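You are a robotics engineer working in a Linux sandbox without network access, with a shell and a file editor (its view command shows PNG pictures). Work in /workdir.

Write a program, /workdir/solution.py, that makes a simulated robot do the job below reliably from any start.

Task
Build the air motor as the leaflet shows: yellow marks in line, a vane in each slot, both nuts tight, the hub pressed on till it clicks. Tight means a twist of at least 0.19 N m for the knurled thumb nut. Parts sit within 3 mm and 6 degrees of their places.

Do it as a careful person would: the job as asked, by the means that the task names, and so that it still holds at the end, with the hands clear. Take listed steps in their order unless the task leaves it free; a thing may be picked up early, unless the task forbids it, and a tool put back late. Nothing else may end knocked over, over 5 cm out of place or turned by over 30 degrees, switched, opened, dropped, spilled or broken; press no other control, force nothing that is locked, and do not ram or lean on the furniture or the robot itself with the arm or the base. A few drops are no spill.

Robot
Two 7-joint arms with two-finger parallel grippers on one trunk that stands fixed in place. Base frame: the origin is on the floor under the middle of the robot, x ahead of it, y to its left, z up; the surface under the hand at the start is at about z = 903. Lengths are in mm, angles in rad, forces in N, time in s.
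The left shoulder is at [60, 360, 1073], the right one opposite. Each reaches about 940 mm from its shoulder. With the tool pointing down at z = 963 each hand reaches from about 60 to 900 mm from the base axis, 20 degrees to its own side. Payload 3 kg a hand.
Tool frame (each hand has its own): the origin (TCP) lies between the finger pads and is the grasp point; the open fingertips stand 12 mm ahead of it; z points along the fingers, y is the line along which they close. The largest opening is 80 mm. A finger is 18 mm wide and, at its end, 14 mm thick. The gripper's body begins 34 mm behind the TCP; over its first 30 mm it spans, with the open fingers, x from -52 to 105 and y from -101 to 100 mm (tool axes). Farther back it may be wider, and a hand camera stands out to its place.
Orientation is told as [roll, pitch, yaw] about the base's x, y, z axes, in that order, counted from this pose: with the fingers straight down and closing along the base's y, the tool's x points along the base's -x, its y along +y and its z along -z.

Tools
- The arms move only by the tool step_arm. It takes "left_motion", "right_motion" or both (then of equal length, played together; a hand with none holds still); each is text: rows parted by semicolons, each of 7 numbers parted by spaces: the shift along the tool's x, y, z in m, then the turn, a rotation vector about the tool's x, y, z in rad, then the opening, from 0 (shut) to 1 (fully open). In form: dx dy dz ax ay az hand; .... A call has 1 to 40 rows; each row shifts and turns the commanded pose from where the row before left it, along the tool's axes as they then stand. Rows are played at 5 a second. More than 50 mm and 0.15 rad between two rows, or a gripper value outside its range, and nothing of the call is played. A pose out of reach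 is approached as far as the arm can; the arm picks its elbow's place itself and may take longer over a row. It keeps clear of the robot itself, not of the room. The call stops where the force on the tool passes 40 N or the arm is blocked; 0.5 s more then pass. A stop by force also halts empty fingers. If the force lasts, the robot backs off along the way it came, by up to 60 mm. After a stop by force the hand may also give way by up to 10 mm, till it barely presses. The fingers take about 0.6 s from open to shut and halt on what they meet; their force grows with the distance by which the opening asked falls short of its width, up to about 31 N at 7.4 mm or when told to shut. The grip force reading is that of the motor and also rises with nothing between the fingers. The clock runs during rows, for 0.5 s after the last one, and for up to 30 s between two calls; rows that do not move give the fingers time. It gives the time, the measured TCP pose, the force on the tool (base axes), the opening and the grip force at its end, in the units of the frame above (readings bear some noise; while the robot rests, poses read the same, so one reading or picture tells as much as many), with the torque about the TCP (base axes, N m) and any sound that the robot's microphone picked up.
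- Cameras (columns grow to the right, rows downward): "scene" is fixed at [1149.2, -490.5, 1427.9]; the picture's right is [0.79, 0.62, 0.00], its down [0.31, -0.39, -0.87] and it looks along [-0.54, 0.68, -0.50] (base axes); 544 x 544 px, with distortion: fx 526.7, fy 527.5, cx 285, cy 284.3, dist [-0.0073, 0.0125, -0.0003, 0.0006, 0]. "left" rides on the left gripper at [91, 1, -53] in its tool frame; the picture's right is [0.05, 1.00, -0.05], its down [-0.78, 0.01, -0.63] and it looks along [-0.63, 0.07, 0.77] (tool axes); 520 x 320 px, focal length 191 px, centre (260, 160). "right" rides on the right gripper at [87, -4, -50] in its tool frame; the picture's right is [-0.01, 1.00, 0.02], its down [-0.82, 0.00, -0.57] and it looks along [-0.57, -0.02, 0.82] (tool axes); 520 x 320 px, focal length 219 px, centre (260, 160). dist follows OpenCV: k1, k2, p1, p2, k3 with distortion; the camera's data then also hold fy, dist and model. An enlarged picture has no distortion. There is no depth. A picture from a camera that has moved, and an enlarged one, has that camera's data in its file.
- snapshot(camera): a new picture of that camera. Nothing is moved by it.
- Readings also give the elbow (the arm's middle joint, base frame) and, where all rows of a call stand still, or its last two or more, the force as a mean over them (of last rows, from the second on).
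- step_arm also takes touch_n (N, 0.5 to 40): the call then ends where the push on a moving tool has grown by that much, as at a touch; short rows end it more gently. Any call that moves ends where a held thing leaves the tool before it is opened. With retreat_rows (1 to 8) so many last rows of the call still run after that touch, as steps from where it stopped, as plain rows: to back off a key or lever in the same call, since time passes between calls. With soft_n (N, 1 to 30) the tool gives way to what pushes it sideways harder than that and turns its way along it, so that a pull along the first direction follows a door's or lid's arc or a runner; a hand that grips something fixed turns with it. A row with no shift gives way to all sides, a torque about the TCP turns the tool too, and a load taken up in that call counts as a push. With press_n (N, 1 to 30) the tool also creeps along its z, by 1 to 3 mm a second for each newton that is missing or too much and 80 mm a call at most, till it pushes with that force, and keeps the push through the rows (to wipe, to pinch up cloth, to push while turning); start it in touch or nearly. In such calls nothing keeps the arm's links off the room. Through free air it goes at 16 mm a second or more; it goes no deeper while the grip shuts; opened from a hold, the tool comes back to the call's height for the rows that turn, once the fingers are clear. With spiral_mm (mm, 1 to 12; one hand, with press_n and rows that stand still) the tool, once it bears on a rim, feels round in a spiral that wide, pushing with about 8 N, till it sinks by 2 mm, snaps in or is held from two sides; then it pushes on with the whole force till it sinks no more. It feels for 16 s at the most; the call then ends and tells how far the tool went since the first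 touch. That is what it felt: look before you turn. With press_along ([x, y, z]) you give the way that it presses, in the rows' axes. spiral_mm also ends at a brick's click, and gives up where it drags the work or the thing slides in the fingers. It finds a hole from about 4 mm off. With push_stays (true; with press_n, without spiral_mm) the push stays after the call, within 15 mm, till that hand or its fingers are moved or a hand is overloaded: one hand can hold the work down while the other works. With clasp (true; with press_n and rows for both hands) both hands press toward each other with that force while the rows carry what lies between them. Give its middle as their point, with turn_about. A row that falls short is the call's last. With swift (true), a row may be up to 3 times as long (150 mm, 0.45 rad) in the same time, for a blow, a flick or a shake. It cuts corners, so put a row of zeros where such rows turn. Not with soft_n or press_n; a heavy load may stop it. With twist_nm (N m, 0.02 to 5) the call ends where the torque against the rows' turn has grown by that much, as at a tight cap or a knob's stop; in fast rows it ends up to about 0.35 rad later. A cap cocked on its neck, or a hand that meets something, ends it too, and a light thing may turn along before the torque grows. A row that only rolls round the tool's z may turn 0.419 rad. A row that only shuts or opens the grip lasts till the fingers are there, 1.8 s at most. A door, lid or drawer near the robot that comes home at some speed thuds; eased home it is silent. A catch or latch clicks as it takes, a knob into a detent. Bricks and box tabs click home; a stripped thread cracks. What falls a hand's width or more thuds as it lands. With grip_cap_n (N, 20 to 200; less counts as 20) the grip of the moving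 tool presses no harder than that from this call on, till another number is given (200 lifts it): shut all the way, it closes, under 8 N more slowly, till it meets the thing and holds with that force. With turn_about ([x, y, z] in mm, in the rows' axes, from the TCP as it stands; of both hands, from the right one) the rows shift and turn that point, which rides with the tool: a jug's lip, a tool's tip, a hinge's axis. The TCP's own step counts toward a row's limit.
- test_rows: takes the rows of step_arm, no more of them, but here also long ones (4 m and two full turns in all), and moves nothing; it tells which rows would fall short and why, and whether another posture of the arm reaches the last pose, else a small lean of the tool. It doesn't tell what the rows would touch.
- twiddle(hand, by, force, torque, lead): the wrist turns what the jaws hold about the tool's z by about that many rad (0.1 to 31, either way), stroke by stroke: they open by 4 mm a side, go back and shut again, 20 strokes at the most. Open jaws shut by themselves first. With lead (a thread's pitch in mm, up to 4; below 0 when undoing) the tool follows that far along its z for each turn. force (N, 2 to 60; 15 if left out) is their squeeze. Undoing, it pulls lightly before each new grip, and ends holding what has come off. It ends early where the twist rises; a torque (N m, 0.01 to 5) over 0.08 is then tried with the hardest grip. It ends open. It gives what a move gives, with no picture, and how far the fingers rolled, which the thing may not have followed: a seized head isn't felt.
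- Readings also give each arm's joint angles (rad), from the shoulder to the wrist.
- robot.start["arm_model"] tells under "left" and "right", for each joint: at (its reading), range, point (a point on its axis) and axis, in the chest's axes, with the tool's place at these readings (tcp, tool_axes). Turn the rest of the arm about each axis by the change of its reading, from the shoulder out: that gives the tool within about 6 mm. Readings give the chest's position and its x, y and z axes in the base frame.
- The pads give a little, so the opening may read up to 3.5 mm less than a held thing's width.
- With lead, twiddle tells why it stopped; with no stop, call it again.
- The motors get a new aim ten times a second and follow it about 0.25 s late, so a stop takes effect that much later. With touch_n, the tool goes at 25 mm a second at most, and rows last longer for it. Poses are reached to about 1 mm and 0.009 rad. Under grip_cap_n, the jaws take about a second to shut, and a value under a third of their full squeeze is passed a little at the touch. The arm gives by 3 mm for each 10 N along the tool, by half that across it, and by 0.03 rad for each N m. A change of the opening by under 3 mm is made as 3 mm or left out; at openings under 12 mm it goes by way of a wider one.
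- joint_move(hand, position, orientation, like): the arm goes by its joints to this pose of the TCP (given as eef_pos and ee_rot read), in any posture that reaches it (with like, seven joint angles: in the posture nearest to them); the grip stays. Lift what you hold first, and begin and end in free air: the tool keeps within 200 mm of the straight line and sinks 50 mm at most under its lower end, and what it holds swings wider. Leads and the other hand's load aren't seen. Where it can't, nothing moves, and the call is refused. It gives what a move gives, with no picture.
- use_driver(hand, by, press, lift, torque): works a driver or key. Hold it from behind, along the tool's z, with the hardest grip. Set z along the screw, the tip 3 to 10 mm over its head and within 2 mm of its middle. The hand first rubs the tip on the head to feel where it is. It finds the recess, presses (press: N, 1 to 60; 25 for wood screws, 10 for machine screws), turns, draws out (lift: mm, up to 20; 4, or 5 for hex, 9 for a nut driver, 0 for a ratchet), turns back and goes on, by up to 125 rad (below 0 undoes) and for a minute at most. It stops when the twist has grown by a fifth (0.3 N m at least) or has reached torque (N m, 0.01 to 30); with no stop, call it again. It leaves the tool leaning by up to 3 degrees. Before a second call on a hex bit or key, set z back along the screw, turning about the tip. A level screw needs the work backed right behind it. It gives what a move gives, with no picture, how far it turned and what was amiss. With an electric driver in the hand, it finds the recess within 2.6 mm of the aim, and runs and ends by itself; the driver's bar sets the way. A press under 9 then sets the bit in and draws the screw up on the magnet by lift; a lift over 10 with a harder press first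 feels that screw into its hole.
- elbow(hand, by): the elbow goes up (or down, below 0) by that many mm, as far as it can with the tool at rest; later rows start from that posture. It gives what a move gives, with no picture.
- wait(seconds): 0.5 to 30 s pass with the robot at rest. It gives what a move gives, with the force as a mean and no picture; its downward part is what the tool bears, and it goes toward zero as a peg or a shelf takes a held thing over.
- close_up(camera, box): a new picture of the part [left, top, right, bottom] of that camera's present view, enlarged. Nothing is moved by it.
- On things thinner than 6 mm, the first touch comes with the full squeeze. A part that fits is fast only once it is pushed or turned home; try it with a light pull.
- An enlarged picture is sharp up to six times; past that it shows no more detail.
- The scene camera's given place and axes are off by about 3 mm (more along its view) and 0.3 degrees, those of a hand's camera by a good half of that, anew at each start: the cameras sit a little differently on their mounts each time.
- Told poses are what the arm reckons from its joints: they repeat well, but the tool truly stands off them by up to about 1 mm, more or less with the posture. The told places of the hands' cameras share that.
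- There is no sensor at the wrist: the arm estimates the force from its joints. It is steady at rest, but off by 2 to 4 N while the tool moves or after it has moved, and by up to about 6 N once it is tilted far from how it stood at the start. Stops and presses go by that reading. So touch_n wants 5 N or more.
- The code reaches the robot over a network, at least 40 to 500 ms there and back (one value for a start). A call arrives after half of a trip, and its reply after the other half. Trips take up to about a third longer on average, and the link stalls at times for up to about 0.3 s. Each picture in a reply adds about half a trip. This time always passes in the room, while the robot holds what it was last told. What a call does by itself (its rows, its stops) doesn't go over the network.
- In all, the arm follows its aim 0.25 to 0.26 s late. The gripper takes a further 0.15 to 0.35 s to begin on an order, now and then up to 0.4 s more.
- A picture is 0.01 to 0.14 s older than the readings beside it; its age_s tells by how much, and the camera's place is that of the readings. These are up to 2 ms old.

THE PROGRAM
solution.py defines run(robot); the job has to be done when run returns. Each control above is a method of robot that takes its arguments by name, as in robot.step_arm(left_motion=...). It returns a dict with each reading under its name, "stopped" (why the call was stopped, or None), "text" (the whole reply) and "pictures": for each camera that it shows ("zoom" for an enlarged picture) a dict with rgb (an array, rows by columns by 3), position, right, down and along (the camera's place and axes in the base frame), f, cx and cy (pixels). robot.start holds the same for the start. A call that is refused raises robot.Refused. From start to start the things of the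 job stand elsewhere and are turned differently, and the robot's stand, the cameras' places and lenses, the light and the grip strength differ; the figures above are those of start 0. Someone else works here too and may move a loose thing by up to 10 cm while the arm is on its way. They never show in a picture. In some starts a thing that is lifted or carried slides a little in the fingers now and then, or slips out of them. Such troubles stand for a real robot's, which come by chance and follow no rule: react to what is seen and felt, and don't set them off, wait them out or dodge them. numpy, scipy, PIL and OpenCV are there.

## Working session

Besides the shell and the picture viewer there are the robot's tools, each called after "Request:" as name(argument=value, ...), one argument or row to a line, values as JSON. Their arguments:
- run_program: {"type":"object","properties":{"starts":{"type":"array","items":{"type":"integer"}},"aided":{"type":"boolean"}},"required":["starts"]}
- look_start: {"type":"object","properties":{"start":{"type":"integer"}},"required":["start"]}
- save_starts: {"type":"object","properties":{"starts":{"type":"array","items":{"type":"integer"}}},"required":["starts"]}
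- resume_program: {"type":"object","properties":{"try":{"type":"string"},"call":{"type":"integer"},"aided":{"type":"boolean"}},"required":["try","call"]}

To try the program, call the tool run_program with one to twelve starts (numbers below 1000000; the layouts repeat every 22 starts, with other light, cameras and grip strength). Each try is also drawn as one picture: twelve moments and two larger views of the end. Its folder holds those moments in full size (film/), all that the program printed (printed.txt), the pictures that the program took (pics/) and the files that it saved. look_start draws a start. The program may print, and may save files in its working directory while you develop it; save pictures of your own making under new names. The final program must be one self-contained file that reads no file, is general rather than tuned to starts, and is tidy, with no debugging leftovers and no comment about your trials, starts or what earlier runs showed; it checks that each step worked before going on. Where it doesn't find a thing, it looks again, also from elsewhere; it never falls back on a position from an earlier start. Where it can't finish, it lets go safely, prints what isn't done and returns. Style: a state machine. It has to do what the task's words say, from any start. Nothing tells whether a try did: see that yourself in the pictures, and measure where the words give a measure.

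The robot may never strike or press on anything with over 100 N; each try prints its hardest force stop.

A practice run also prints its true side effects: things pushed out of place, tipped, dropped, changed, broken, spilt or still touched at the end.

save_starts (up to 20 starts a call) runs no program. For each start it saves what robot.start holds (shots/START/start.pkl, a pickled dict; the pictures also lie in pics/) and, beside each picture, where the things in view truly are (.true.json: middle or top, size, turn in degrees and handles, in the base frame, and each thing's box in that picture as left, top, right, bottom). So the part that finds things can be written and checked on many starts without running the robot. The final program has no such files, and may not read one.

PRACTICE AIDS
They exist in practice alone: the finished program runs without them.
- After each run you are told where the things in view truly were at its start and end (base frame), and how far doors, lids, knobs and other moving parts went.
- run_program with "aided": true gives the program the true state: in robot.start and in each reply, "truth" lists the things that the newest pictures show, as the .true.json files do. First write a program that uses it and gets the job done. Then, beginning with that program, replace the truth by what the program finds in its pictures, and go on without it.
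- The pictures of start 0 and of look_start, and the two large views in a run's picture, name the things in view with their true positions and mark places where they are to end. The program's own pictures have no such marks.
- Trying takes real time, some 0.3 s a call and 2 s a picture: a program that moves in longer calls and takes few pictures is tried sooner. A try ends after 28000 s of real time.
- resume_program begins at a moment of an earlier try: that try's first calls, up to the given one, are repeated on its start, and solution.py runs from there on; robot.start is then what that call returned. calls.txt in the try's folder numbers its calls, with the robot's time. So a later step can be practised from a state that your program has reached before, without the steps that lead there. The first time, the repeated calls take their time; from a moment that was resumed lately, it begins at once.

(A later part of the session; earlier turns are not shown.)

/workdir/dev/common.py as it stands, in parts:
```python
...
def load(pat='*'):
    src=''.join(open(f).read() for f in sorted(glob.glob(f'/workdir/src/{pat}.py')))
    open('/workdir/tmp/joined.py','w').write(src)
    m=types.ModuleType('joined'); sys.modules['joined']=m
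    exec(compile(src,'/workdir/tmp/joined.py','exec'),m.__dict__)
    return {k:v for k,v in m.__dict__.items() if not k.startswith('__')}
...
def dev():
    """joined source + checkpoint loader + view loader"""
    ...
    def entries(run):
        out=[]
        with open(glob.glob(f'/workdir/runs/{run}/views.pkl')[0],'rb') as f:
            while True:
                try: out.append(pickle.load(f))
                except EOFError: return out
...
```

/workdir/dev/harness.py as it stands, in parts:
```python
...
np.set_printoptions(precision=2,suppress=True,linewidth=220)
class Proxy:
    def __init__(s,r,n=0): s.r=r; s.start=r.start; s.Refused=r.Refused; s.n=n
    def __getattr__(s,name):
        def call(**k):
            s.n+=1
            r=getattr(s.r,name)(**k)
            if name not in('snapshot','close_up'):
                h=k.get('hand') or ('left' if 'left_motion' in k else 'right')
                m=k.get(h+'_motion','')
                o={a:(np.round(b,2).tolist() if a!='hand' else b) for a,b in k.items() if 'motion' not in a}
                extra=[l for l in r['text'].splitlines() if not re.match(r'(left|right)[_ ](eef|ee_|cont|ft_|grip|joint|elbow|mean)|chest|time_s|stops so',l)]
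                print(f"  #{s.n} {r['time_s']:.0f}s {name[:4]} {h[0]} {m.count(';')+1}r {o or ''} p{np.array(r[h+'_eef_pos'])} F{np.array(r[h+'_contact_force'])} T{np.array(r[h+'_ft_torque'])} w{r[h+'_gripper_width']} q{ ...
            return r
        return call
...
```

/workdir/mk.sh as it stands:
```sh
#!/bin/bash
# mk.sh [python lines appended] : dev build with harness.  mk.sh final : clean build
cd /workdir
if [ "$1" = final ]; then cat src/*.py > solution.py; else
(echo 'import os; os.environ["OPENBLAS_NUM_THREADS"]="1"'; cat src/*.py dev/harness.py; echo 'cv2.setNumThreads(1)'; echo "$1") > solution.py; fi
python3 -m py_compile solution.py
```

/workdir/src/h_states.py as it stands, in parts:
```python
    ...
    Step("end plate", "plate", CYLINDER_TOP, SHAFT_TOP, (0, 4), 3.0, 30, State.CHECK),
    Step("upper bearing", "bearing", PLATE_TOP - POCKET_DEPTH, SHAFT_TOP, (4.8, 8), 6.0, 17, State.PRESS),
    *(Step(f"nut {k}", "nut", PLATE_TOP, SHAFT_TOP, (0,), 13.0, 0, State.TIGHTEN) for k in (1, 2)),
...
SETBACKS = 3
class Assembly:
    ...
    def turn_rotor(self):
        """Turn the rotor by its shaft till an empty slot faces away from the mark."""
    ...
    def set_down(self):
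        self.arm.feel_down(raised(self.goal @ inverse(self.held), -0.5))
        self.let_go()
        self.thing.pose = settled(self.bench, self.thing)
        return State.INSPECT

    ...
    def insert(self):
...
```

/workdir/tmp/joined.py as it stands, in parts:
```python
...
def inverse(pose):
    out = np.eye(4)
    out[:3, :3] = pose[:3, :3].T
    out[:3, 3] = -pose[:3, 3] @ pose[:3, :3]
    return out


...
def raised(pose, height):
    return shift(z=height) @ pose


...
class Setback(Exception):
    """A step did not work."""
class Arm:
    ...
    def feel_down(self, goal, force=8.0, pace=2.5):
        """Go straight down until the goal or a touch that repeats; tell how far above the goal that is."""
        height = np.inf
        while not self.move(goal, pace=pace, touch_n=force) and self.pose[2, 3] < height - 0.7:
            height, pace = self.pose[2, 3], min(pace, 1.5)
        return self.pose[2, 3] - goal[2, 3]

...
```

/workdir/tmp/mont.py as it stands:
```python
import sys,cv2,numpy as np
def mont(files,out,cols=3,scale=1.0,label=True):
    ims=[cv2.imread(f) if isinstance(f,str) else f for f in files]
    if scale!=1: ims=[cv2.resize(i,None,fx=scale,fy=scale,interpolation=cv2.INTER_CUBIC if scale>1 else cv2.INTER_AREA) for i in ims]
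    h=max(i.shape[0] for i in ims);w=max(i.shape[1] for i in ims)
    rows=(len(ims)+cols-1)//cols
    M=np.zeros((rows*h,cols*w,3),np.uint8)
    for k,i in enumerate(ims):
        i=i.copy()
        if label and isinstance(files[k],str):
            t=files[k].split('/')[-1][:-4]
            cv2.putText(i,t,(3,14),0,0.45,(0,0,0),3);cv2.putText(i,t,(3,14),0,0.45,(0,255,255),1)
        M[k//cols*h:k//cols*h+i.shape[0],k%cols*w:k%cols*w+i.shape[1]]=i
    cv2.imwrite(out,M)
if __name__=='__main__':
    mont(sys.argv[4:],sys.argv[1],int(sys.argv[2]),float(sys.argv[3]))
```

```bash
cd /workdir && python3 - <<'E'
import pickle,os,glob
f=open('runs/016_start13/views.pkl','rb'); es=[pickle.load(f) for _ in range(45)]; f.close()
with open('runs/016_start13/views.pkl','wb') as f:
    for e in es: pickle.dump(e,f)
for p in glob.glob('runs/016_start13/ck/*'):
    if int(os.path.basename(p).split('_')[0])>80: os.remove(p)
E
rm -rf runs/016_start13/pics runs/016_start13/fits; head -400 runs/016_start13/log.txt > tmp/l && mv tmp/l runs/016_start13/log.txt; du -sh runs/016_start13
python3 - <<'E'
p='/workdir/dev/harness.py'; s=open(p).read()
s=s.replace("            s.n+=1\n","            s.n+=1\n            if s.n>MAXCALLS or time.time()-T0>MAXWALL: raise RuntimeError('guard')\n")
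s=s.replace("class Proxy:","MAXCALLS=650; MAXWALL=3600; T0=time.time()\nclass Proxy:")
open(p,'w').write(s)
E
sed -n '/== carry (upper/,$p' runs/016_start1/log.txt | cut -c1-330; grep -B8 -A6 "65 N" runs/016_start7/log.txt | cut -c1-250 | head -16; grep -m1 -B6 -A5 twid runs/016_start1/log.txt | cut -c1-400
```

```text
24M	runs/016_start13
== carry (upper bearing) call 219 cpu 26
  #220 408s step r 13r  p[ 709.1 -235.6 1028.9] F[1.1 1.  0.5] T[0.01 0.06 0.09] w25.5 q[ 0.39  1.66 -1.09] 
  fit085 measure_held ['bearing'] sup 0.95 d[-0.04  0.04  0.02] r[-0.15  0.03  0.08] at[ 709.09 -235.39 1017.26] tilt 0.2
  fit086 measure_held ['bearing'] sup 0.95 d[-0.04  0.04  0.02] r[-0.15  0.03  0.08] at[ 709.09 -235.39 1017.26] tilt 0.2
== insert (upper bearing) call 221 cpu 26
  fit087 sight_motor ['plate'] sup 0.96 d[-0.11  0.08  0.15] r[-0.    0.    0.01] at[ 709.34 -235.91  979.73] tilt 0.0
  #223 409s step r 3r  p[ 709.3 -235.4 1026.3] F[1.4 1.2 0.9] T[0.07 0.06 0.13] w25.5 q[ 0.39  1.67 -1.09] 
  #224 411s step r 11r {'touch_n': 8.0} p[ 709.4 -235.5 1015. ] F[1.8 1.4 0.7] T[0.06 0.06 0.18] w25.5 q[ 0.38  1.68 -1.09] stopped in row 8 (right hand): touch
  #225 413s step r 11r {'touch_n': 8.0} p[ 709.2 -235.6 1014.9] F[1.7 1.6 0. ] T[ 0.07 -0.06  0.15] w25.5 q[ 0.38  1.69 -1.09] stopped in row 5 (right hand): touch
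LEFT upper bearing 16.336514254395865
  #226 422s step r 6r {'press_n': 10, 'press_along': [0.01, -0.0, 1.0], 'spiral_mm': 3} p[ 707.4 -236.4 1013.1] F[ 2.6  1.3 -1.2] T[-0.11  0.13  0.16] w25.5 q[ 0.38  1.71 -1.1 ] the right tool went since the first touch: [-2.0, -1.0, -1.6] / stopped in row 6 (right hand): it sank and bears again, or is held from two sides; the c
  #227 423s step r 6r {'touch_n': 8.0} p[ 708.1 -236.2 1012.3] F[ 3.9  1.6 -1.7] T[-0.05 -0.05  0.27] w25.5 q[ 0.38  1.71 -1.1 ] stopped in row 4 (right hand): touch
  #228 425s step r 10r {'touch_n': 8.0} p[ 707.6 -236.4 1012.3] F[ 4.2  1.4 -1.8] T[ 0.07 -0.11  0.27] w25.5 q[ 0.38  1.72 -1.1 ] stopped in row 5 (right hand): touch
LEFT upper bearing 13.736514254395843
upper bearing: it did not go in
== recover (upper bearing) call 228 cpu 26
  #229 426s step r 13r  p[ 689.8 -153.2 1027.4] F[ 0.   0.4 -1.8] T[ 0.22 -0.33  0.04] w0.0 q[ 0.45  1.66 -1.16] stopped in row 5 (right hand): the held thing left the tool; the commanded pose is now the measured one
upper bearing: the right arm was stopped in row 5 (right hand): the held thing left the tool; the commanded pose is now the measured one
LEFT rotor 0.5773074183429117
  #84 156s step r 2r  p[ 754.3 -183.8  991.1] F[ 0.4 -0.1  0.7] T[-0.1  -0.06  0.19] w18.5 q[ 0.11  1.41 -0.  ] 
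  #85 159s step r 8r  p[ 754.3 -183.8 1036.9] F[-0.4  0.1  0.1] T[-0.16 -0.35 -0.02] w18.5 q[ 0.11  1.34 -0.01] 
== check (rotor) call 85 cpu 10
  fit022 check ['rotor'] sup 0.69 d[-0.43 -0.03  0.63] r[ 0.07  0.04 -0.17] at[ 754.56 -183.87  966.22] tilt 0.1
CHECK rotor 0.6852153981828045 [ 0.54  0.01 -0.37] 0.08535281384469263
== inspect (cylinder) call 86 cpu 10
  #87 166s step r 27r  p[ 399.7 -450.9 1288.8] F[1.4 0.9 1. ] T[-0.01  0.04 -0.14] w18.5 q[-0.1   2.09 -0.2 ] 
  #88 173s step l 37r  p[ 754.2   75.  1165. ] F[-1.6 -0.8  1. ] T[ 0.24 -0.2   0.05] w80.1 q[ 0.09  0.72 -0.95] stopped in row 30 (left hand): the force on the tool passed its limit at 65 N (the readings are from after the stop); the commanded pose 
cylinder: the left arm was stopped in row 30 (left hand): the force on the tool passed its limit at 65 N (the readings are from after the stop); the commanded pose is now the measured one
== recover (cylinder) call 88 cpu 10
== inspect (cylinder) call 88 cpu 10
  #89 175s step l 9r  p[ 757.8    9.8 1015.6] F[-3.1 -0.5  0.3] T[ 0.09 -0.3   0.16] w80.1 q[ 0.14  0.8  -1.07] 
  #91 180s step l 16r  p[ 809.8   16.9 1013.5] F[-1.8 -0.6  1.4] T[-0.07 -0.11  0.21] w80.1 q[ 0.22  0.82 -2.3 ] 
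  fit023 refine ['cylinder'] sup 0.94 d[-0.19 -0.45 -0.39] r[-0.02 -0.07  1.61] at[812.81  61.15 924.81] tilt 0.1
== plan (cylinder) call 92 cpu 11
  #125 214s step r 8r  p[ 574.6 -140.  1013.5] F[ 1.   0.6 -0.8] T[-0.03 -0.15  0.11] w79.8 q[0.22 2.1  0.16] 
  fit041 refine ['vane'] sup 0.86 d[-0.02 -0.4  -0.32] r[-0.46 -0.08 -0.21] at[ 594.98 -181.4   922.68] tilt 0.5
== plan (vane 2) call 126 cpu 16
== turn_rotor (vane 2) call 126 cpu 16
  #127 217s step r 9r  p[ 709.2 -235.5 1028.6] F[ 2.1  1.1 -1. ] T[-0.24  0.28  0.3 ] w21.6 q[0.1  1.66 0.23] 
  #128 219s step r 9r {'touch_n': 8.0} p[ 709.2 -235.6  993.9] F[ 2.1  2.1 -0.2] T[-0.5   0.05  0.2 ] w21.6 q[0.1  1.71 0.24] 
  #129 227s twid r 1r {'hand': 'right', 'by': -1.22, 'force': 10} p[ 709.2 -235.8  993.7] F[ 1.8  1.  -0.3] T[-0.25  0.13  0.22] w19.2 q[ 0.27  1.71 -0.93] fingers rolled: -1.222 / strokes: 2
  #130 229s step r 8r  p[ 708.7 -235.5 1038.8] F[ 0.7  0.6 -1.8] T[-0.04 -0.3   0.12] w19.2 q[ 0.27  1.65 -0.94] 
  fit042 sight_rotor ['rotor'] sup 0.92 d[-0.06  0.32 -0.12] r[-0.07 -0.02  0.19] at[ 709.47 -235.46  965.64] tilt 0.1
== plan (vane 2) call 131 cpu 16
  plan 0.2s right cost 0.23 grip 0.00 at[ 3.34  0.   40.35] z[ 0.  0. -1.] pick 0.19 z[ 0.   -0.01 -1.  ] x[-0.31 -0.95  0.01]
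== grasp (vane 2) call 131 cpu 16
```

View /workdir/runs/016_start7/film.png

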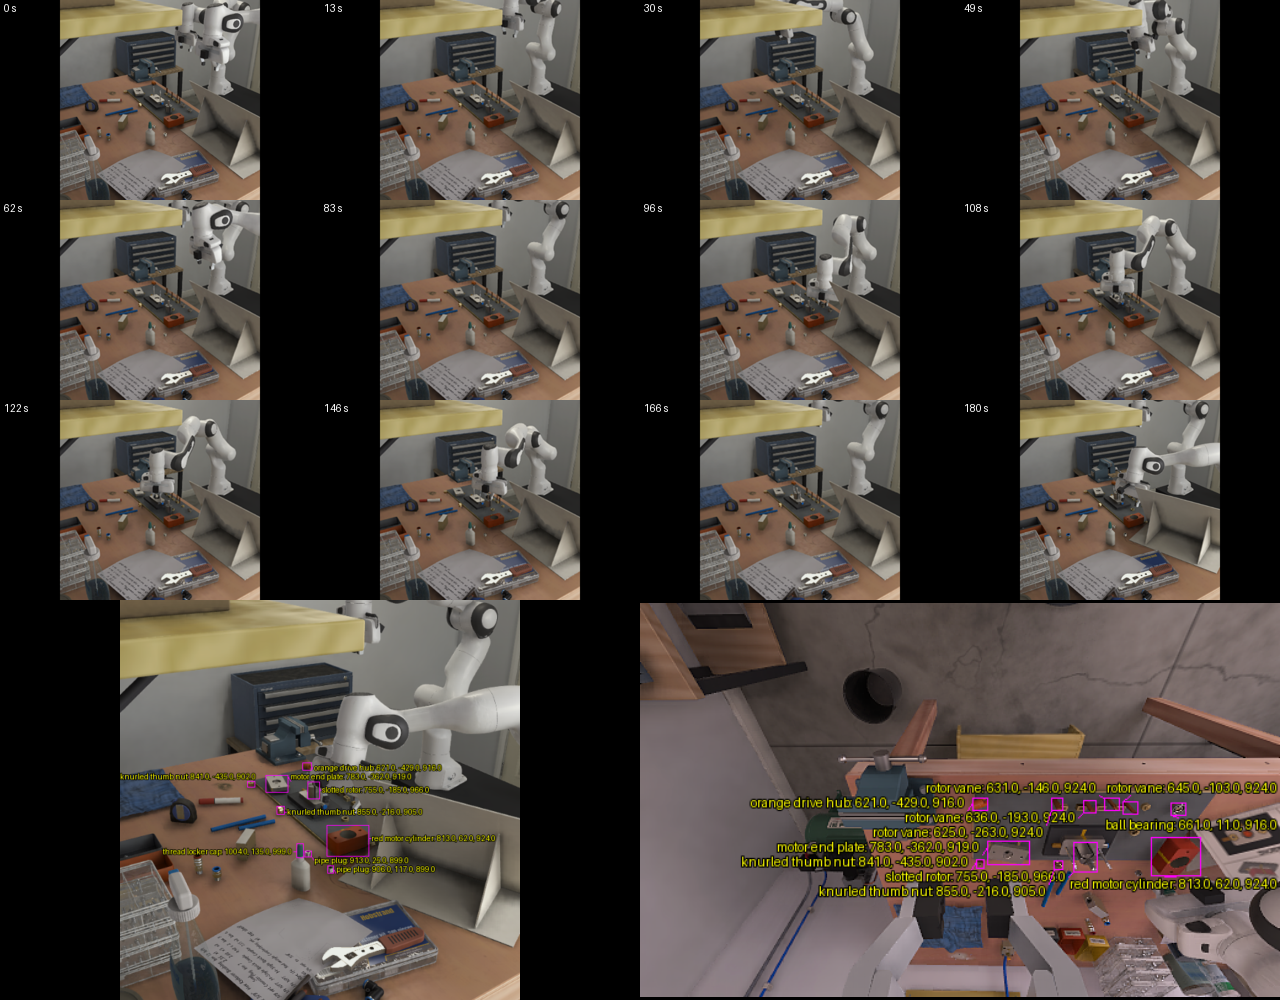

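```bash
cd /workdir && python3 tmp/mont.py tmp/m.png 6 0.55 $(for n in $(seq 0 23); do echo shots/$n/pics/000_scene.png; done); cat shots/7/pics/000_scene.json | tr -d ' \n' | cut -c1-400; echo; python3 - <<'E'
import json
for n in (7,10):
  seen=set()
  for c in ('scene','left','right'):
    for t in json.load(open(f'/workdir/shots/{n}/pics/000_{c}.true.json'))['things']:
        if t['name'] not in seen and max(t['size'])>60: seen.add(t['name']); print(n,t['name'],t['centre'],t['size'],t['yaw'],t['tilt'])
E
```

```text
{"position":[1532.0,997.4,1625.6],"right":[-0.8264,0.5631,0.0],"down":[0.2559,0.3756,-0.8907],"along":[-0.5016,-0.7361,-0.4545],"f":712.2,"cx":273.5,"cy":279.5,"fy":714.7,"dist":[-0.0521,0.0072,-0.0,-0.0005,0],"model":"radial","age_s":0.032}

7 slotted rotor [767.0, -48.0, 943.0] [38.0, 38.0, 75.0] 76.0 0
7 red motor cylinder [813.0, 64.0, 924.0] [99.0, 53.0, 38.0] -5.0 0
7 motor end plate [783.0, -362.0, 919.0] [99.0, 53.0, 12.0] -108.0 0
7 motor leaflet [725.0, 332.0, 1027.0] [420.0, 193.0, 265.0] -92.0 0Traceback (most recent call last):
  File "<stdin>", line 6, in <module>
KeyError: 'size'
```

View /workdir/tmp/m.png

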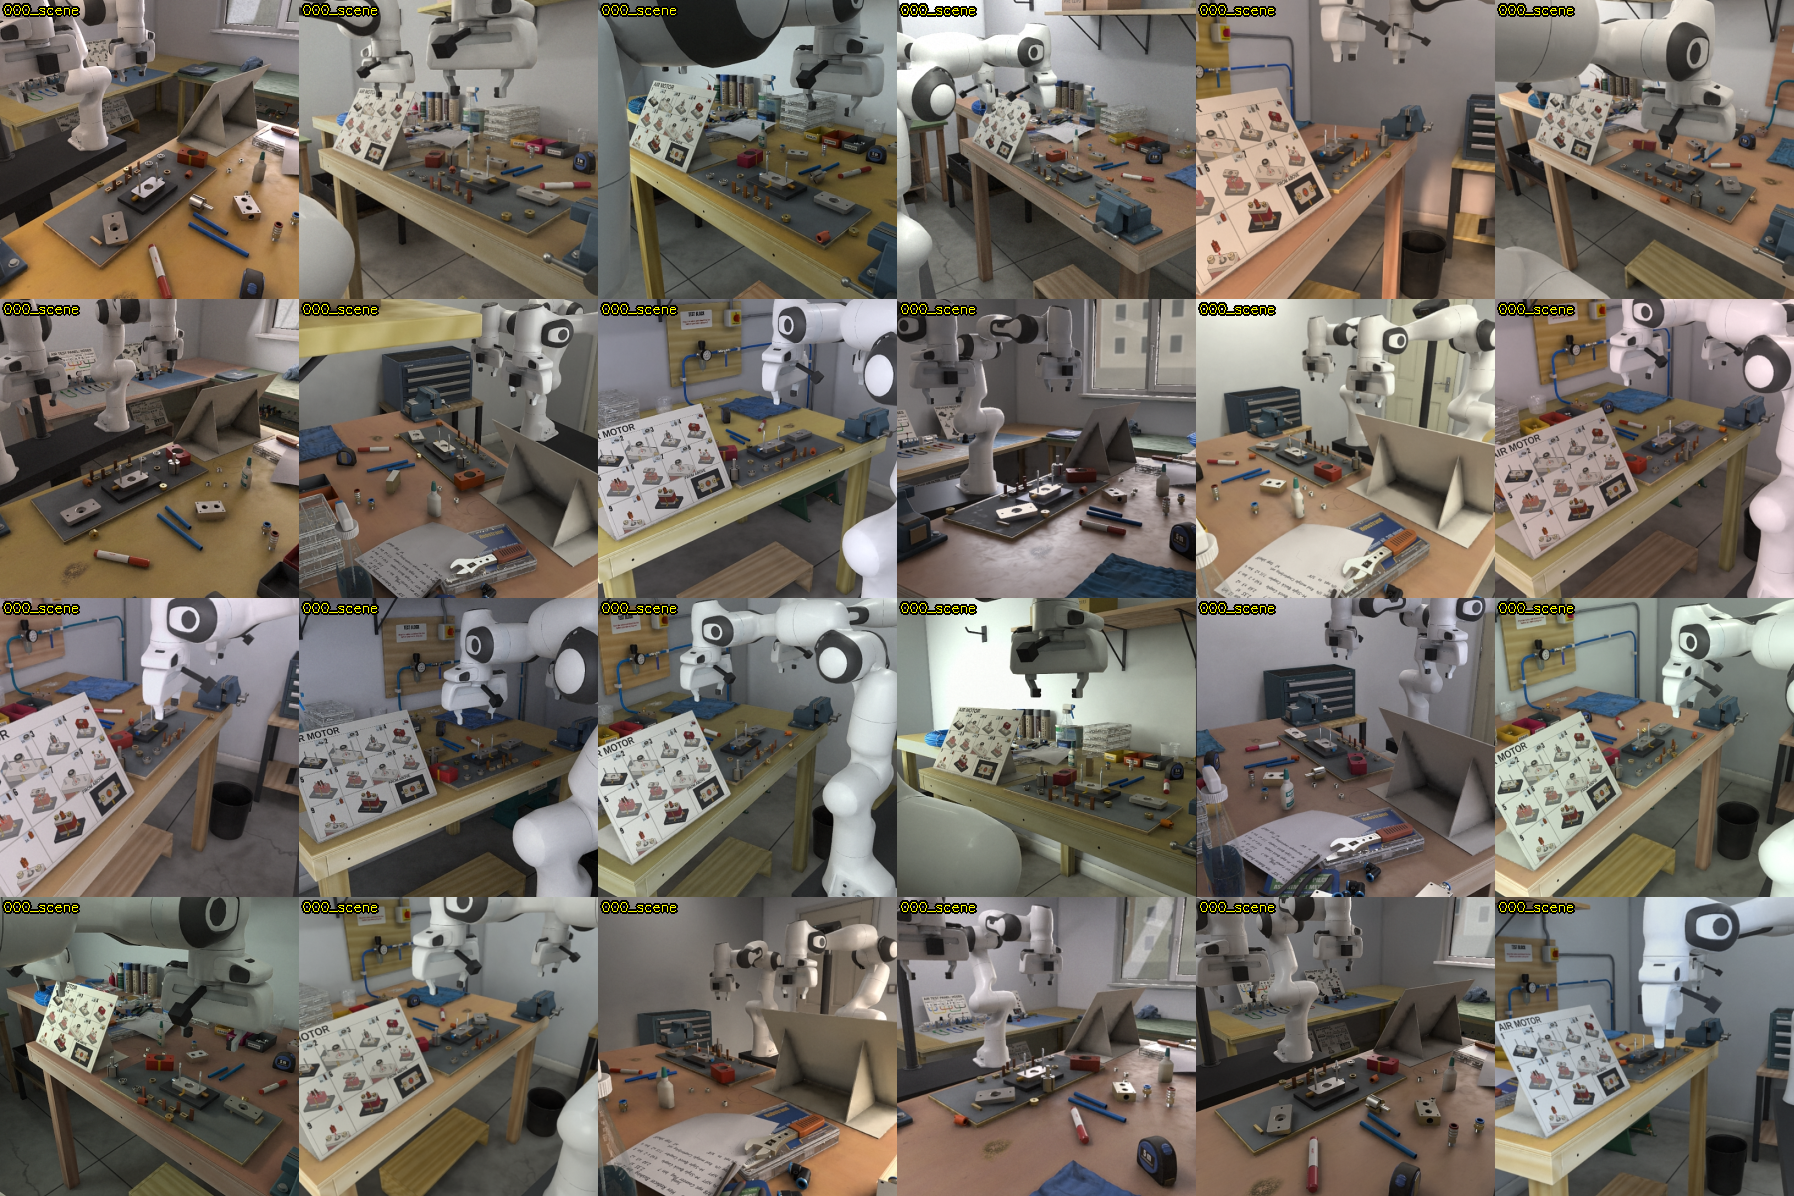

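```bash
cd /workdir && ls runs/016_start1/ck | sort -n | tail -8 && python3 - <<'E'
p='/workdir/src/h_states.py'; s=open(p).read()
s=s.replace('SHAFT_TOP, (4.8, 8), 6.0, 17','SHAFT_TOP, (4.8, 8), 18.0, 17')
s=s.replace('''        self.arm.feel_down(raised(self.goal @ inverse(self.held), -0.5))
''','''        self.setbacks += 0.5
        if self.setbacks > SETBACKS + 1:
            raise Setback("it cannot be brought into a better place")
        self.arm.feel_down(raised(self.goal @ inverse(self.held), -0.5))
''')
open(p,'w').write(s)
E
./mk.sh "Assembly.take_stock=truth_stock
SETBACKS=1
MAXCALLS=330
RESUME=('016_start1','221_insert')
_lg=Assembly.let_go
def lg(self):
    if self.step.kind=='hub' and self.state is State.INSERT:
        a=self.arm; a.move(raised(a.aim,-30),pace=1,touch_n=30); print('HUB',(a.pose@self.held)[2,3]-self.bench.at(z=PLATE_TOP)[2,3])
    _lg(self)
Assembly.let_go=lg
"
```

```text
203_insert.pkl
208_check.pkl
209_inspect.pkl
213_grasp.pkl
213_plan.pkl
219_carry.pkl
221_insert.pkl
228_recover.pkl
```

Request:
resume_program(
  try="016_start1",
  call=221,
  aided=true,
)

```text
start 1: the program ran to its end; ended at 642 s after 55 calls; force stops 0; side effects: wv nut1 was dropped, not set down; picture: runs/017_start1/film.png
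truly, at the start (base frame, mm): ball bearing middle [630.0, -93.0, 915.0], turned -101.0 degrees; ball bearing middle [643.0, -27.0, 915.0], turned -101.0 degrees; slotted rotor middle [804.0, -77.0, 942.0], turned 20.0 degrees; red motor cylinder middle [793.0, -8.0, 924.0], turned 24.0 degrees; rotor vane middle [594.0, -153.0, 923.0], turned 79.0 degrees; rotor vane middle [595.0, -181.0, 923.0], turned 72.0 degrees; rotor vane middle [602.0, -236.0, 923.0], turned 79.0 degrees; rotor vane middle [571.0, -293.0, 923.0], turned 92.0 degrees; motor end plate middle [697.0, -422.0, 918.0], turned -101.0 degrees; knurled thumb nut middle [588.0, -444.0, 912.0], turned -173.0 degrees; knurled thumb nut middle [544.0, -408.0, 912.0], turned -28.0 degrees; orange drive hub middle [743.0, -119.0, 915.0], turned -143.0 degrees; motor leaflet middle [777.0, 297.0, 1026.0], turned -101.0 degrees; vice jaw middle [465.0, -635.0, 962.0], slid to 0.0 (shut 0.0, open 80.0); vice screw bar middle [391.0, -621.0, 939.0], turned to 0.0 degrees (shut 0.0, open 200.0); pipe plug middle [882.0, 51.0, 899.0], turned -43.0 degrees
truly, at the end (base frame, mm): ball bearing middle [710.0, -235.0, 931.0], turned -99.0 degrees; ball bearing middle [709.0, -235.0, 982.0], turned -132.0 degrees; slotted rotor middle [709.0, -235.0, 966.0], turned -101.0 degrees; red motor cylinder middle [709.0, -235.0, 954.0], turned -101.0 degrees; rotor vane middle [707.0, -248.0, 954.0], turned -102.0 degrees; rotor vane middle [696.0, -232.0, 954.0], turned 168.0 degrees; rotor vane middle [712.0, -221.0, 954.0], turned -102.0 degrees; rotor vane middle [724.0, -237.0, 954.0], turned -11.0 degrees; motor end plate middle [709.0, -235.0, 979.0], turned -101.0 degrees; knurled thumb nut middle [702.0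, -272.0, 993.0], turned -75.0 degrees; knurled thumb nut middle [591.0, -380.0, 916.0], turned -40.0 degrees; orange drive hub middle [745.0, -121.0, 915.0], turned -55.0 degrees; motor kit board middle [681.0, -229.0, 904.0], turned -101.0 degrees; air motor base middle [709.0, -235.0, 952.0], turned -101.0 degrees; vice jaw middle [465.0, -635.0, 962.0], slid to 0.0 (shut 0.0, open 80.0); marker pen middle [852.0, -449.0, 903.0], turned -51.0 degrees
truly, parts that move: vice jaw slides from 0 (shut) to 80 (open) mm: 0 at the start, 0 to 0 on the way, 0 at the end; vice screw bar turns from 0 (shut) to 200 (open) degrees: 0 at the start, 0 to 0 on the way, 0 at the end
todo 2 calls 276 cpu 4 MB 128
```

```bash
cd /workdir; cat runs/017_start1/log.txt | cut -c1-330; cat > tmp/vs.py <<'E'
import sys; sys.path.insert(0,'/workdir/dev')
from common import *
globals().update(dev())
run,a,b=sys.argv[1],int(sys.argv[2]),int(sys.argv[3]); sc=float(sys.argv[4]) if sys.argv[4:] else .8
es=[e for e in entries(run) if a<=e['n']<=b]
ims=[np.ascontiguousarray(cv2.imdecode(e['png'],1)[...,::-1]) for e in es]
for im,e in zip(ims,es): cv2.putText(im,f"{e['n']} {e['state']}",(4,18),0,.6,(0,255,255),2)
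c=4 if len(ims)>6 else 3
ims+=[0*ims[0]]*(-len(ims)%c)
cv2.imwrite('/workdir/tmp/m.png',cv2.resize(np.vstack([np.hstack(ims[k:k+c]) for k in range(0,len(ims),c)]),None,fx=sc,fy=sc,interpolation=cv2.INTER_AREA))
E
python3 tmp/vs.py 017_start1 228 300
```

```text
== insert (upper bearing) call 221 cpu 1
  fit001 sight_motor ['plate'] sup 0.96 d[-0.15 -0.02  0.03] r[-0.  0. -0.] at[ 709.31 -236.02  979.62] tilt 0.0
  #223 409s step r 3r  p[ 709.1 -235.4 1026.4] F[2.1 1.  0.1] T[-0.06  0.05  0.16] w25.5 q[ 0.39  1.67 -1.09] 
  #224 411s step r 12r {'touch_n': 8.0} p[ 709.4 -235.4 1014.8] F[2.  0.4 0.3] T[0.23 0.04 0.06] w25.5 q[ 0.38  1.68 -1.09] stopped in row 8 (right hand): touch
  #225 413s step r 11r {'touch_n': 8.0} p[ 709.3 -235.4 1014.7] F[ 2.5  0.4 -0.9] T[0.13 0.08 0.12] w25.5 q[ 0.38  1.68 -1.09] stopped in row 5 (right hand): touch
LEFT upper bearing 16.24681113043914
  #226 414s step r 2r  p[ 708.5 -235.7 1014.7] F[ 2.4  1.  -1. ] T[-0.04  0.02  0.07] w33.3 q[ 0.38  1.69 -1.09] 
  #227 416s step r 8r  p[ 708.1 -236.  1059.4] F[ 2.1  1.2 -1.5] T[0.11 0.11 0.2 ] w33.3 q[ 0.39  1.62 -1.1 ] 
== press (upper bearing) call 227 cpu 1
  #228 419s step r 7r  p[ 708.6 -236.1 1032.8] F[ 1.5  0.9 -0.3] T[0.07 0.07 0.17] w17.4 q[ 0.38  1.66 -1.09] 
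  #229 421s step r 12r {'touch_n': 8.0} p[ 709.  -235.9 1019. ] F[ 1.9  0.8 -0.9] T[0.07 0.   0.34] w17.4 q[ 0.38  1.68 -1.08] stopped in row 8 (right hand): touch
  #230 422s step r 15r {'touch_n': 8.0} p[ 709.1 -235.9 1018.8] F[ 1.9  0.5 -0.6] T[ 0.06 -0.05  0.27] w17.4 q[ 0.38  1.67 -1.08] stopped in row 5 (right hand): touch
TOUCHED 21.118281595177905
  #231 430s step r 34r {'touch_n': 30} p[ 709.8 -235.1  998. ] F[-2.3 -0.3 19.2] T[-0.03  0.16  0.13] w17.4 q[ 0.37  1.7  -1.08] 
PRESSED 0.3182815951779503
  #232 432s step r 8r  p[ 708.6 -235.8 1030.7] F[1.3 0.8 0.2] T[ 0.03 -0.05  0.14] w17.4 q[ 0.38  1.66 -1.09] 
== check (upper bearing) call 232 cpu 1
  fit002 check ['bearing'] sup 0.96 d[ 0.36  0.62 -0.27] r[-0.33 -0.29 -0.24] at[ 709.13 -236.05  982.65] tilt 0.4
CHECK upper bearing 0.959296018597291 [ 0.38 -0.4   0.73] 0.4397547750734257
== inspect (nut 1) call 233 cpu 1
  #234 436s step r 11r  p[ 662.2 -424.6 1002.2] F[ 1.2  2.2 -0.8] T[-0.13 -0.24  0.19] w80.1 q[ 0.24  1.94 -1.11] 
  #236 438s step r 8r  p[ 544.8 -429.8 1001.6] F[ 0.4 -0.1 -0.5] T[-0.05 -0.07  0.22] w80.1 q[ 0.22  2.36 -1.2 ] 
  fit003 refine ['nut'] sup 0.61 d[-0.45  0.42 -0.13] r[-0.06  0.64 -0.55] at[ 587.55 -444.78  911.87] tilt 0.6
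== plan (nut 1) call 237 cpu 2
  plan 0.2s right cost 0.07 grip 0.00 at[-0.    0.   14.01] z[ 0.  0. -1.] pick 0.03 z[-0.01 -0.   -1.  ] x[-0.55 -0.83  0.01]
== grasp (nut 1) call 237 cpu 2
  #238 441s step r 6r  p[ 587.8 -444.6  952.9] F[ 1.8 -0.1 -0.6] T[0.05 0.24 0.11] w35.4 q[ 0.2   2.24 -1.12] 
  fit004 grasp ['nut'] sup 0.86 d[0.04 0.4  0.08] r[ 0.04 -0.09  0.01] at[ 587.59 -444.38  911.95] tilt 0.5
  #240 445s step r 14r {'touch_n': 8.0} p[ 587.7 -444.1  918.5] F[ 1.8  0.4 -0.4] T[0.08 0.14 0.1 ] w35.4 q[ 0.2   2.26 -1.1 ] 
  #241 446s step r 3r  p[ 587.7 -444.1  918.5] F[ 1.8  0.4 -0.4] T[0.08 0.15 0.12] w21.0 q[ 0.2   2.26 -1.1 ] 
  #242 448s step r 7r  p[ 587.5 -444.8  953.3] F[ 0.3  0.3 -2.2] T[ 0.13  0.   -0.04] w21.0 q[ 0.2   2.24 -1.12] 
  fit005 measure_held ['nut'] sup 0.87 d[-0.46  0.17  0.3 ] r[ 0.65  0.92 -0.05] at[ 586.82 -445.6   947.53] tilt 1.3
  fit006 measure_held ['nut'] sup 0.83 d[ 0.09 -0.01 -0.23] r[ 0.13 -0.79 -0.02] at[ 587.38 -444.87  946.88] tilt 0.5
  fit007 measure_held ['nut'] sup 0.85 d[ 0.03  0.1  -0.41] r[ 0.09  0.03 -0.03] at[ 587.27 -445.04  947.04] tilt 0.5
== carry (nut 1) call 243 cpu 2
  #244 452s step r 12r  p[ 702.5 -272.3 1026.9] F[ 2.   0.9 -1.4] T[-0.05  0.1   0.2 ] w21.0 q[ 0.31  1.73 -0.99] 
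  fit008 measure_held ['nut'] sup 0.85 d[ 0.3   0.07 -0.23] r[ 0.38  0.61 -0.03] at[ 701.97 -272.99 1020.92] tilt 0.9
  fit009 measure_held ['nut'] sup 0.85 d[ 0.3   0.07 -0.23] r[ 0.38  0.61 -0.03] at[ 701.97 -272.99 1020.92] tilt 0.9
== insert (nut 1) call 245 cpu 2
  fit010 sight_motor ['plate'] sup 0.86 d[0.06 0.02 0.09] r[-0.    0.   -0.02] at[ 709.52 -235.98  979.67] tilt 0.0
  #247 453s step r 3r  p[ 702.6 -273.  1023.9] F[ 1.6  1.  -0.1] T[ 0.01 -0.02  0.12] w21.0 q[ 0.32  1.73 -1.  ] 
  #248 456s step r 10r {'touch_n': 8.0} p[ 702.  -272.3 1005.2] F[0.5 0.4 0.2] T[-0.06 -0.05 -0.01] w21.0 q[ 0.31  1.75 -1.  ] stopped in row 10 (right hand): touch
  #249 457s step r 4r {'touch_n': 8.0} p[ 702.  -272.3 1005.2] F[1.1 0.4 0. ] T[-0.04 -0.03  0.  ] w21.0 q[ 0.31  1.75 -1.  ] stopped in row 4 (right hand): touch
LEFT nut 1 5.940119451306941
== tighten (nut 1) call 249 cpu 2
  #250 519s twid r 1r {'hand': 'right', 'by': 31, 'lead': 1.0, 'torque': 0.3} p[ 702.  -272.7 1001.2] F[ 0.5 -0.2 -0.5] T[ 0.21 -0.28  0.11] w33.0 q[-0.14  1.77  1.68] fingers rolled: 18.5 / strokes: 7
TWIDDLE 15.422990382528724 None
  #252 580s twid r 1r {'hand': 'right', 'by': 31, 'lead': 1.0, 'torque': 0.3} p[ 702.  -273.3  998.9] F[ 2.  -1.   0.4] T[ 0.07 -0.1   0.26] w33.0 q[-0.16  1.78  1.69] fingers rolled: 15.708 / strokes: 6
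TWIDDLE 13.122990382528656 None
  #254 607s twid r 1r {'hand': 'right', 'by': 31, 'lead': 1.0, 'torque': 0.3} p[ 702.2 -273.3  999. ] F[ 1.9 -0.3 -0.5] T[0.2  0.18 0.23] w33.9 q[-0.09  1.77  1.2 ] fingers rolled: 2.67 / strokes: 3 / stopped: the twist at the wrist rose to the torque asked for
TWIDDLE 13.222990382528678 the twist at the wrist rose to the torque asked for
  #256 609s step r 8r  p[ 701.8 -273.3 1043.5] F[ 1.4  0.8 -2.1] T[-0.1  -0.01  0.04] w33.9 q[-0.1   1.72  1.21] 
== check (nut 1) call 256 cpu 3
  fit011 check ['nut'] sup 0.59 d[ 0.12 -0.23 -0.41] r[ 0.37  0.01 -0.11] at[ 701.75 -272.26  993.84] tilt 0.4
CHECK nut 1 0.5872714236650015 [0.12 0.81 0.59] 0.36520562027990683
== inspect (nut 2) call 257 cpu 3
  #258 614s step r 14r  p[ 506.9 -475.1 1001.2] F[ 1.7 -0.1  0.5] T[0.07 0.15 0.06] w80.1 q[-0.26  2.46  1.09] 
  #260 616s step r 8r  p[ 578.8 -377.8 1001.9] F[ 2.3 -0.1 -1.6] T[-0.08  0.07  0.24] w80.1 q[-0.16  2.26  1.01] 
  fit012 refine ['nut'] sup 0.79 d[ 0.22  0.35 -0.15] r[ 0.02  1.25 -1.09] at[ 544.22 -408.85  911.85] tilt 1.3
== plan (nut 2) call 261 cpu 3
  plan 0.1s right cost 0.06 grip 0.00 at[-0.    0.   14.01] z[ 0.  0. -1.] pick 0.03 z[-0.02  0.   -1.  ] x[-0.51  0.86  0.01]
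== grasp (nut 2) call 261 cpu 4
  #262 619s step r 6r  p[ 544.8 -409.5  952.4] F[1.9 0.1 0.4] T[ 0.12 -0.04  0.23] w34.5 q[-0.19  2.4   0.94] 
  fit013 grasp ['nut'] sup 0.82 d[0.3  0.06 0.05] r[-0.08 -0.08  0.01] at[ 544.52 -408.79  911.9 ] tilt 1.2
  #264 622s step r 14r {'touch_n': 8.0} p[ 545.  -409.   918.3] F[1.6 0.1 0.6] T[0.01 0.18 0.14] w34.5 q[-0.18  2.42  0.92] 
  #265 624s step r 3r  p[ 544.9 -409.1  918.3] F[1.5 0.  0.5] T[0.01 0.18 0.14] w21.3 q[-0.18  2.42  0.92] 
  #266 626s step r 7r  p[ 545.3 -408.5  952.8] F[ 2.2  0.  -2.7] T[ 0.23  0.03 -0.02] w21.3 q[-0.18  2.4   0.93] 
  fit014 measure_held ['nut'] sup 0.76 d[-0.8   0.04  0.38] r[-0.1  -0.37  0.03] at[ 545.18 -408.27  946.99] tilt 0.9
  fit015 measure_held ['nut'] sup 0.75 d[-0.16  0.02 -0.46] r[-0.43 -0.86 -0.  ] at[ 545.45 -408.77  946.62] tilt 0.7
  fit016 measure_held ['nut'] sup 0.76 d[-0.48  0.07 -0.39] r[-0.61 -0.94 -0.03] at[ 545.39 -408.69  946.67] tilt 0.6
== carry (nut 2) call 267 cpu 4
  #268 628s step r 15r  p[ 627.7 -344.   997.5] F[ 0.8  0.1 -1.8] T[0.11 0.08 0.12] w0.0 q[-0.12  2.07  1.  ] stopped in row 6 (right hand): the held thing left the tool; the commanded pose is now the measured one
nut 2: the right arm was stopped in row 6 (right hand): the held thing left the tool; the commanded pose is now the measured one
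== recover (nut 2) call 268 cpu 4
  #269 630s step r 8r  p[ 544.4 -409.1  954. ] F[1.1 0.4 0.6] T[0.   0.11 0.03] w0.0 q[-0.18  2.4   0.93] 
  #270 634s step r 15r {'touch_n': 8.0} p[ 544.8 -409.2  918.3] F[ 0.6 -0.2 -0.2] T[0.11 0.1  0.27] w0.0 q[-0.18  2.42  0.92] 
  #271 635s step r 3r  p[ 544.7 -409.2  918.3] F[ 0.6 -0.3 -0.3] T[0.12 0.09 0.28] w29.1 q[-0.18  2.42  0.92] 
  #272 637s step r 8r  p[ 544.6 -408.6  963.4] F[ 2.   0.5 -1.1] T[ 0.13 -0.12  0.15] w29.1 q[-0.18  2.39  0.93] 
== inspect (nut 2) call 272 cpu 4
  #273 639s step r 7r  p[ 525.5 -483.5 1002.1] F[ 1.1 -0.2 -0.8] T[ 0.15 -0.05  0.12] w80.1 q[-0.25  2.38  0.81] 
  #275 642s step r 8r  p[ 571.  -370.7 1001.7] F[1.3 0.8 0.5] T[-0.04  0.01  0.25] w80.1 q[-0.13  2.29  0.77] 
  fit017 refine ['nut'] sup 0.10 d[ 1.21 -1.13  0.06] r[ 0.24  1.54 -0.58] at[ 539.91 -407.98  908.75] tilt 2.1
nut 2: it is not where it was
```

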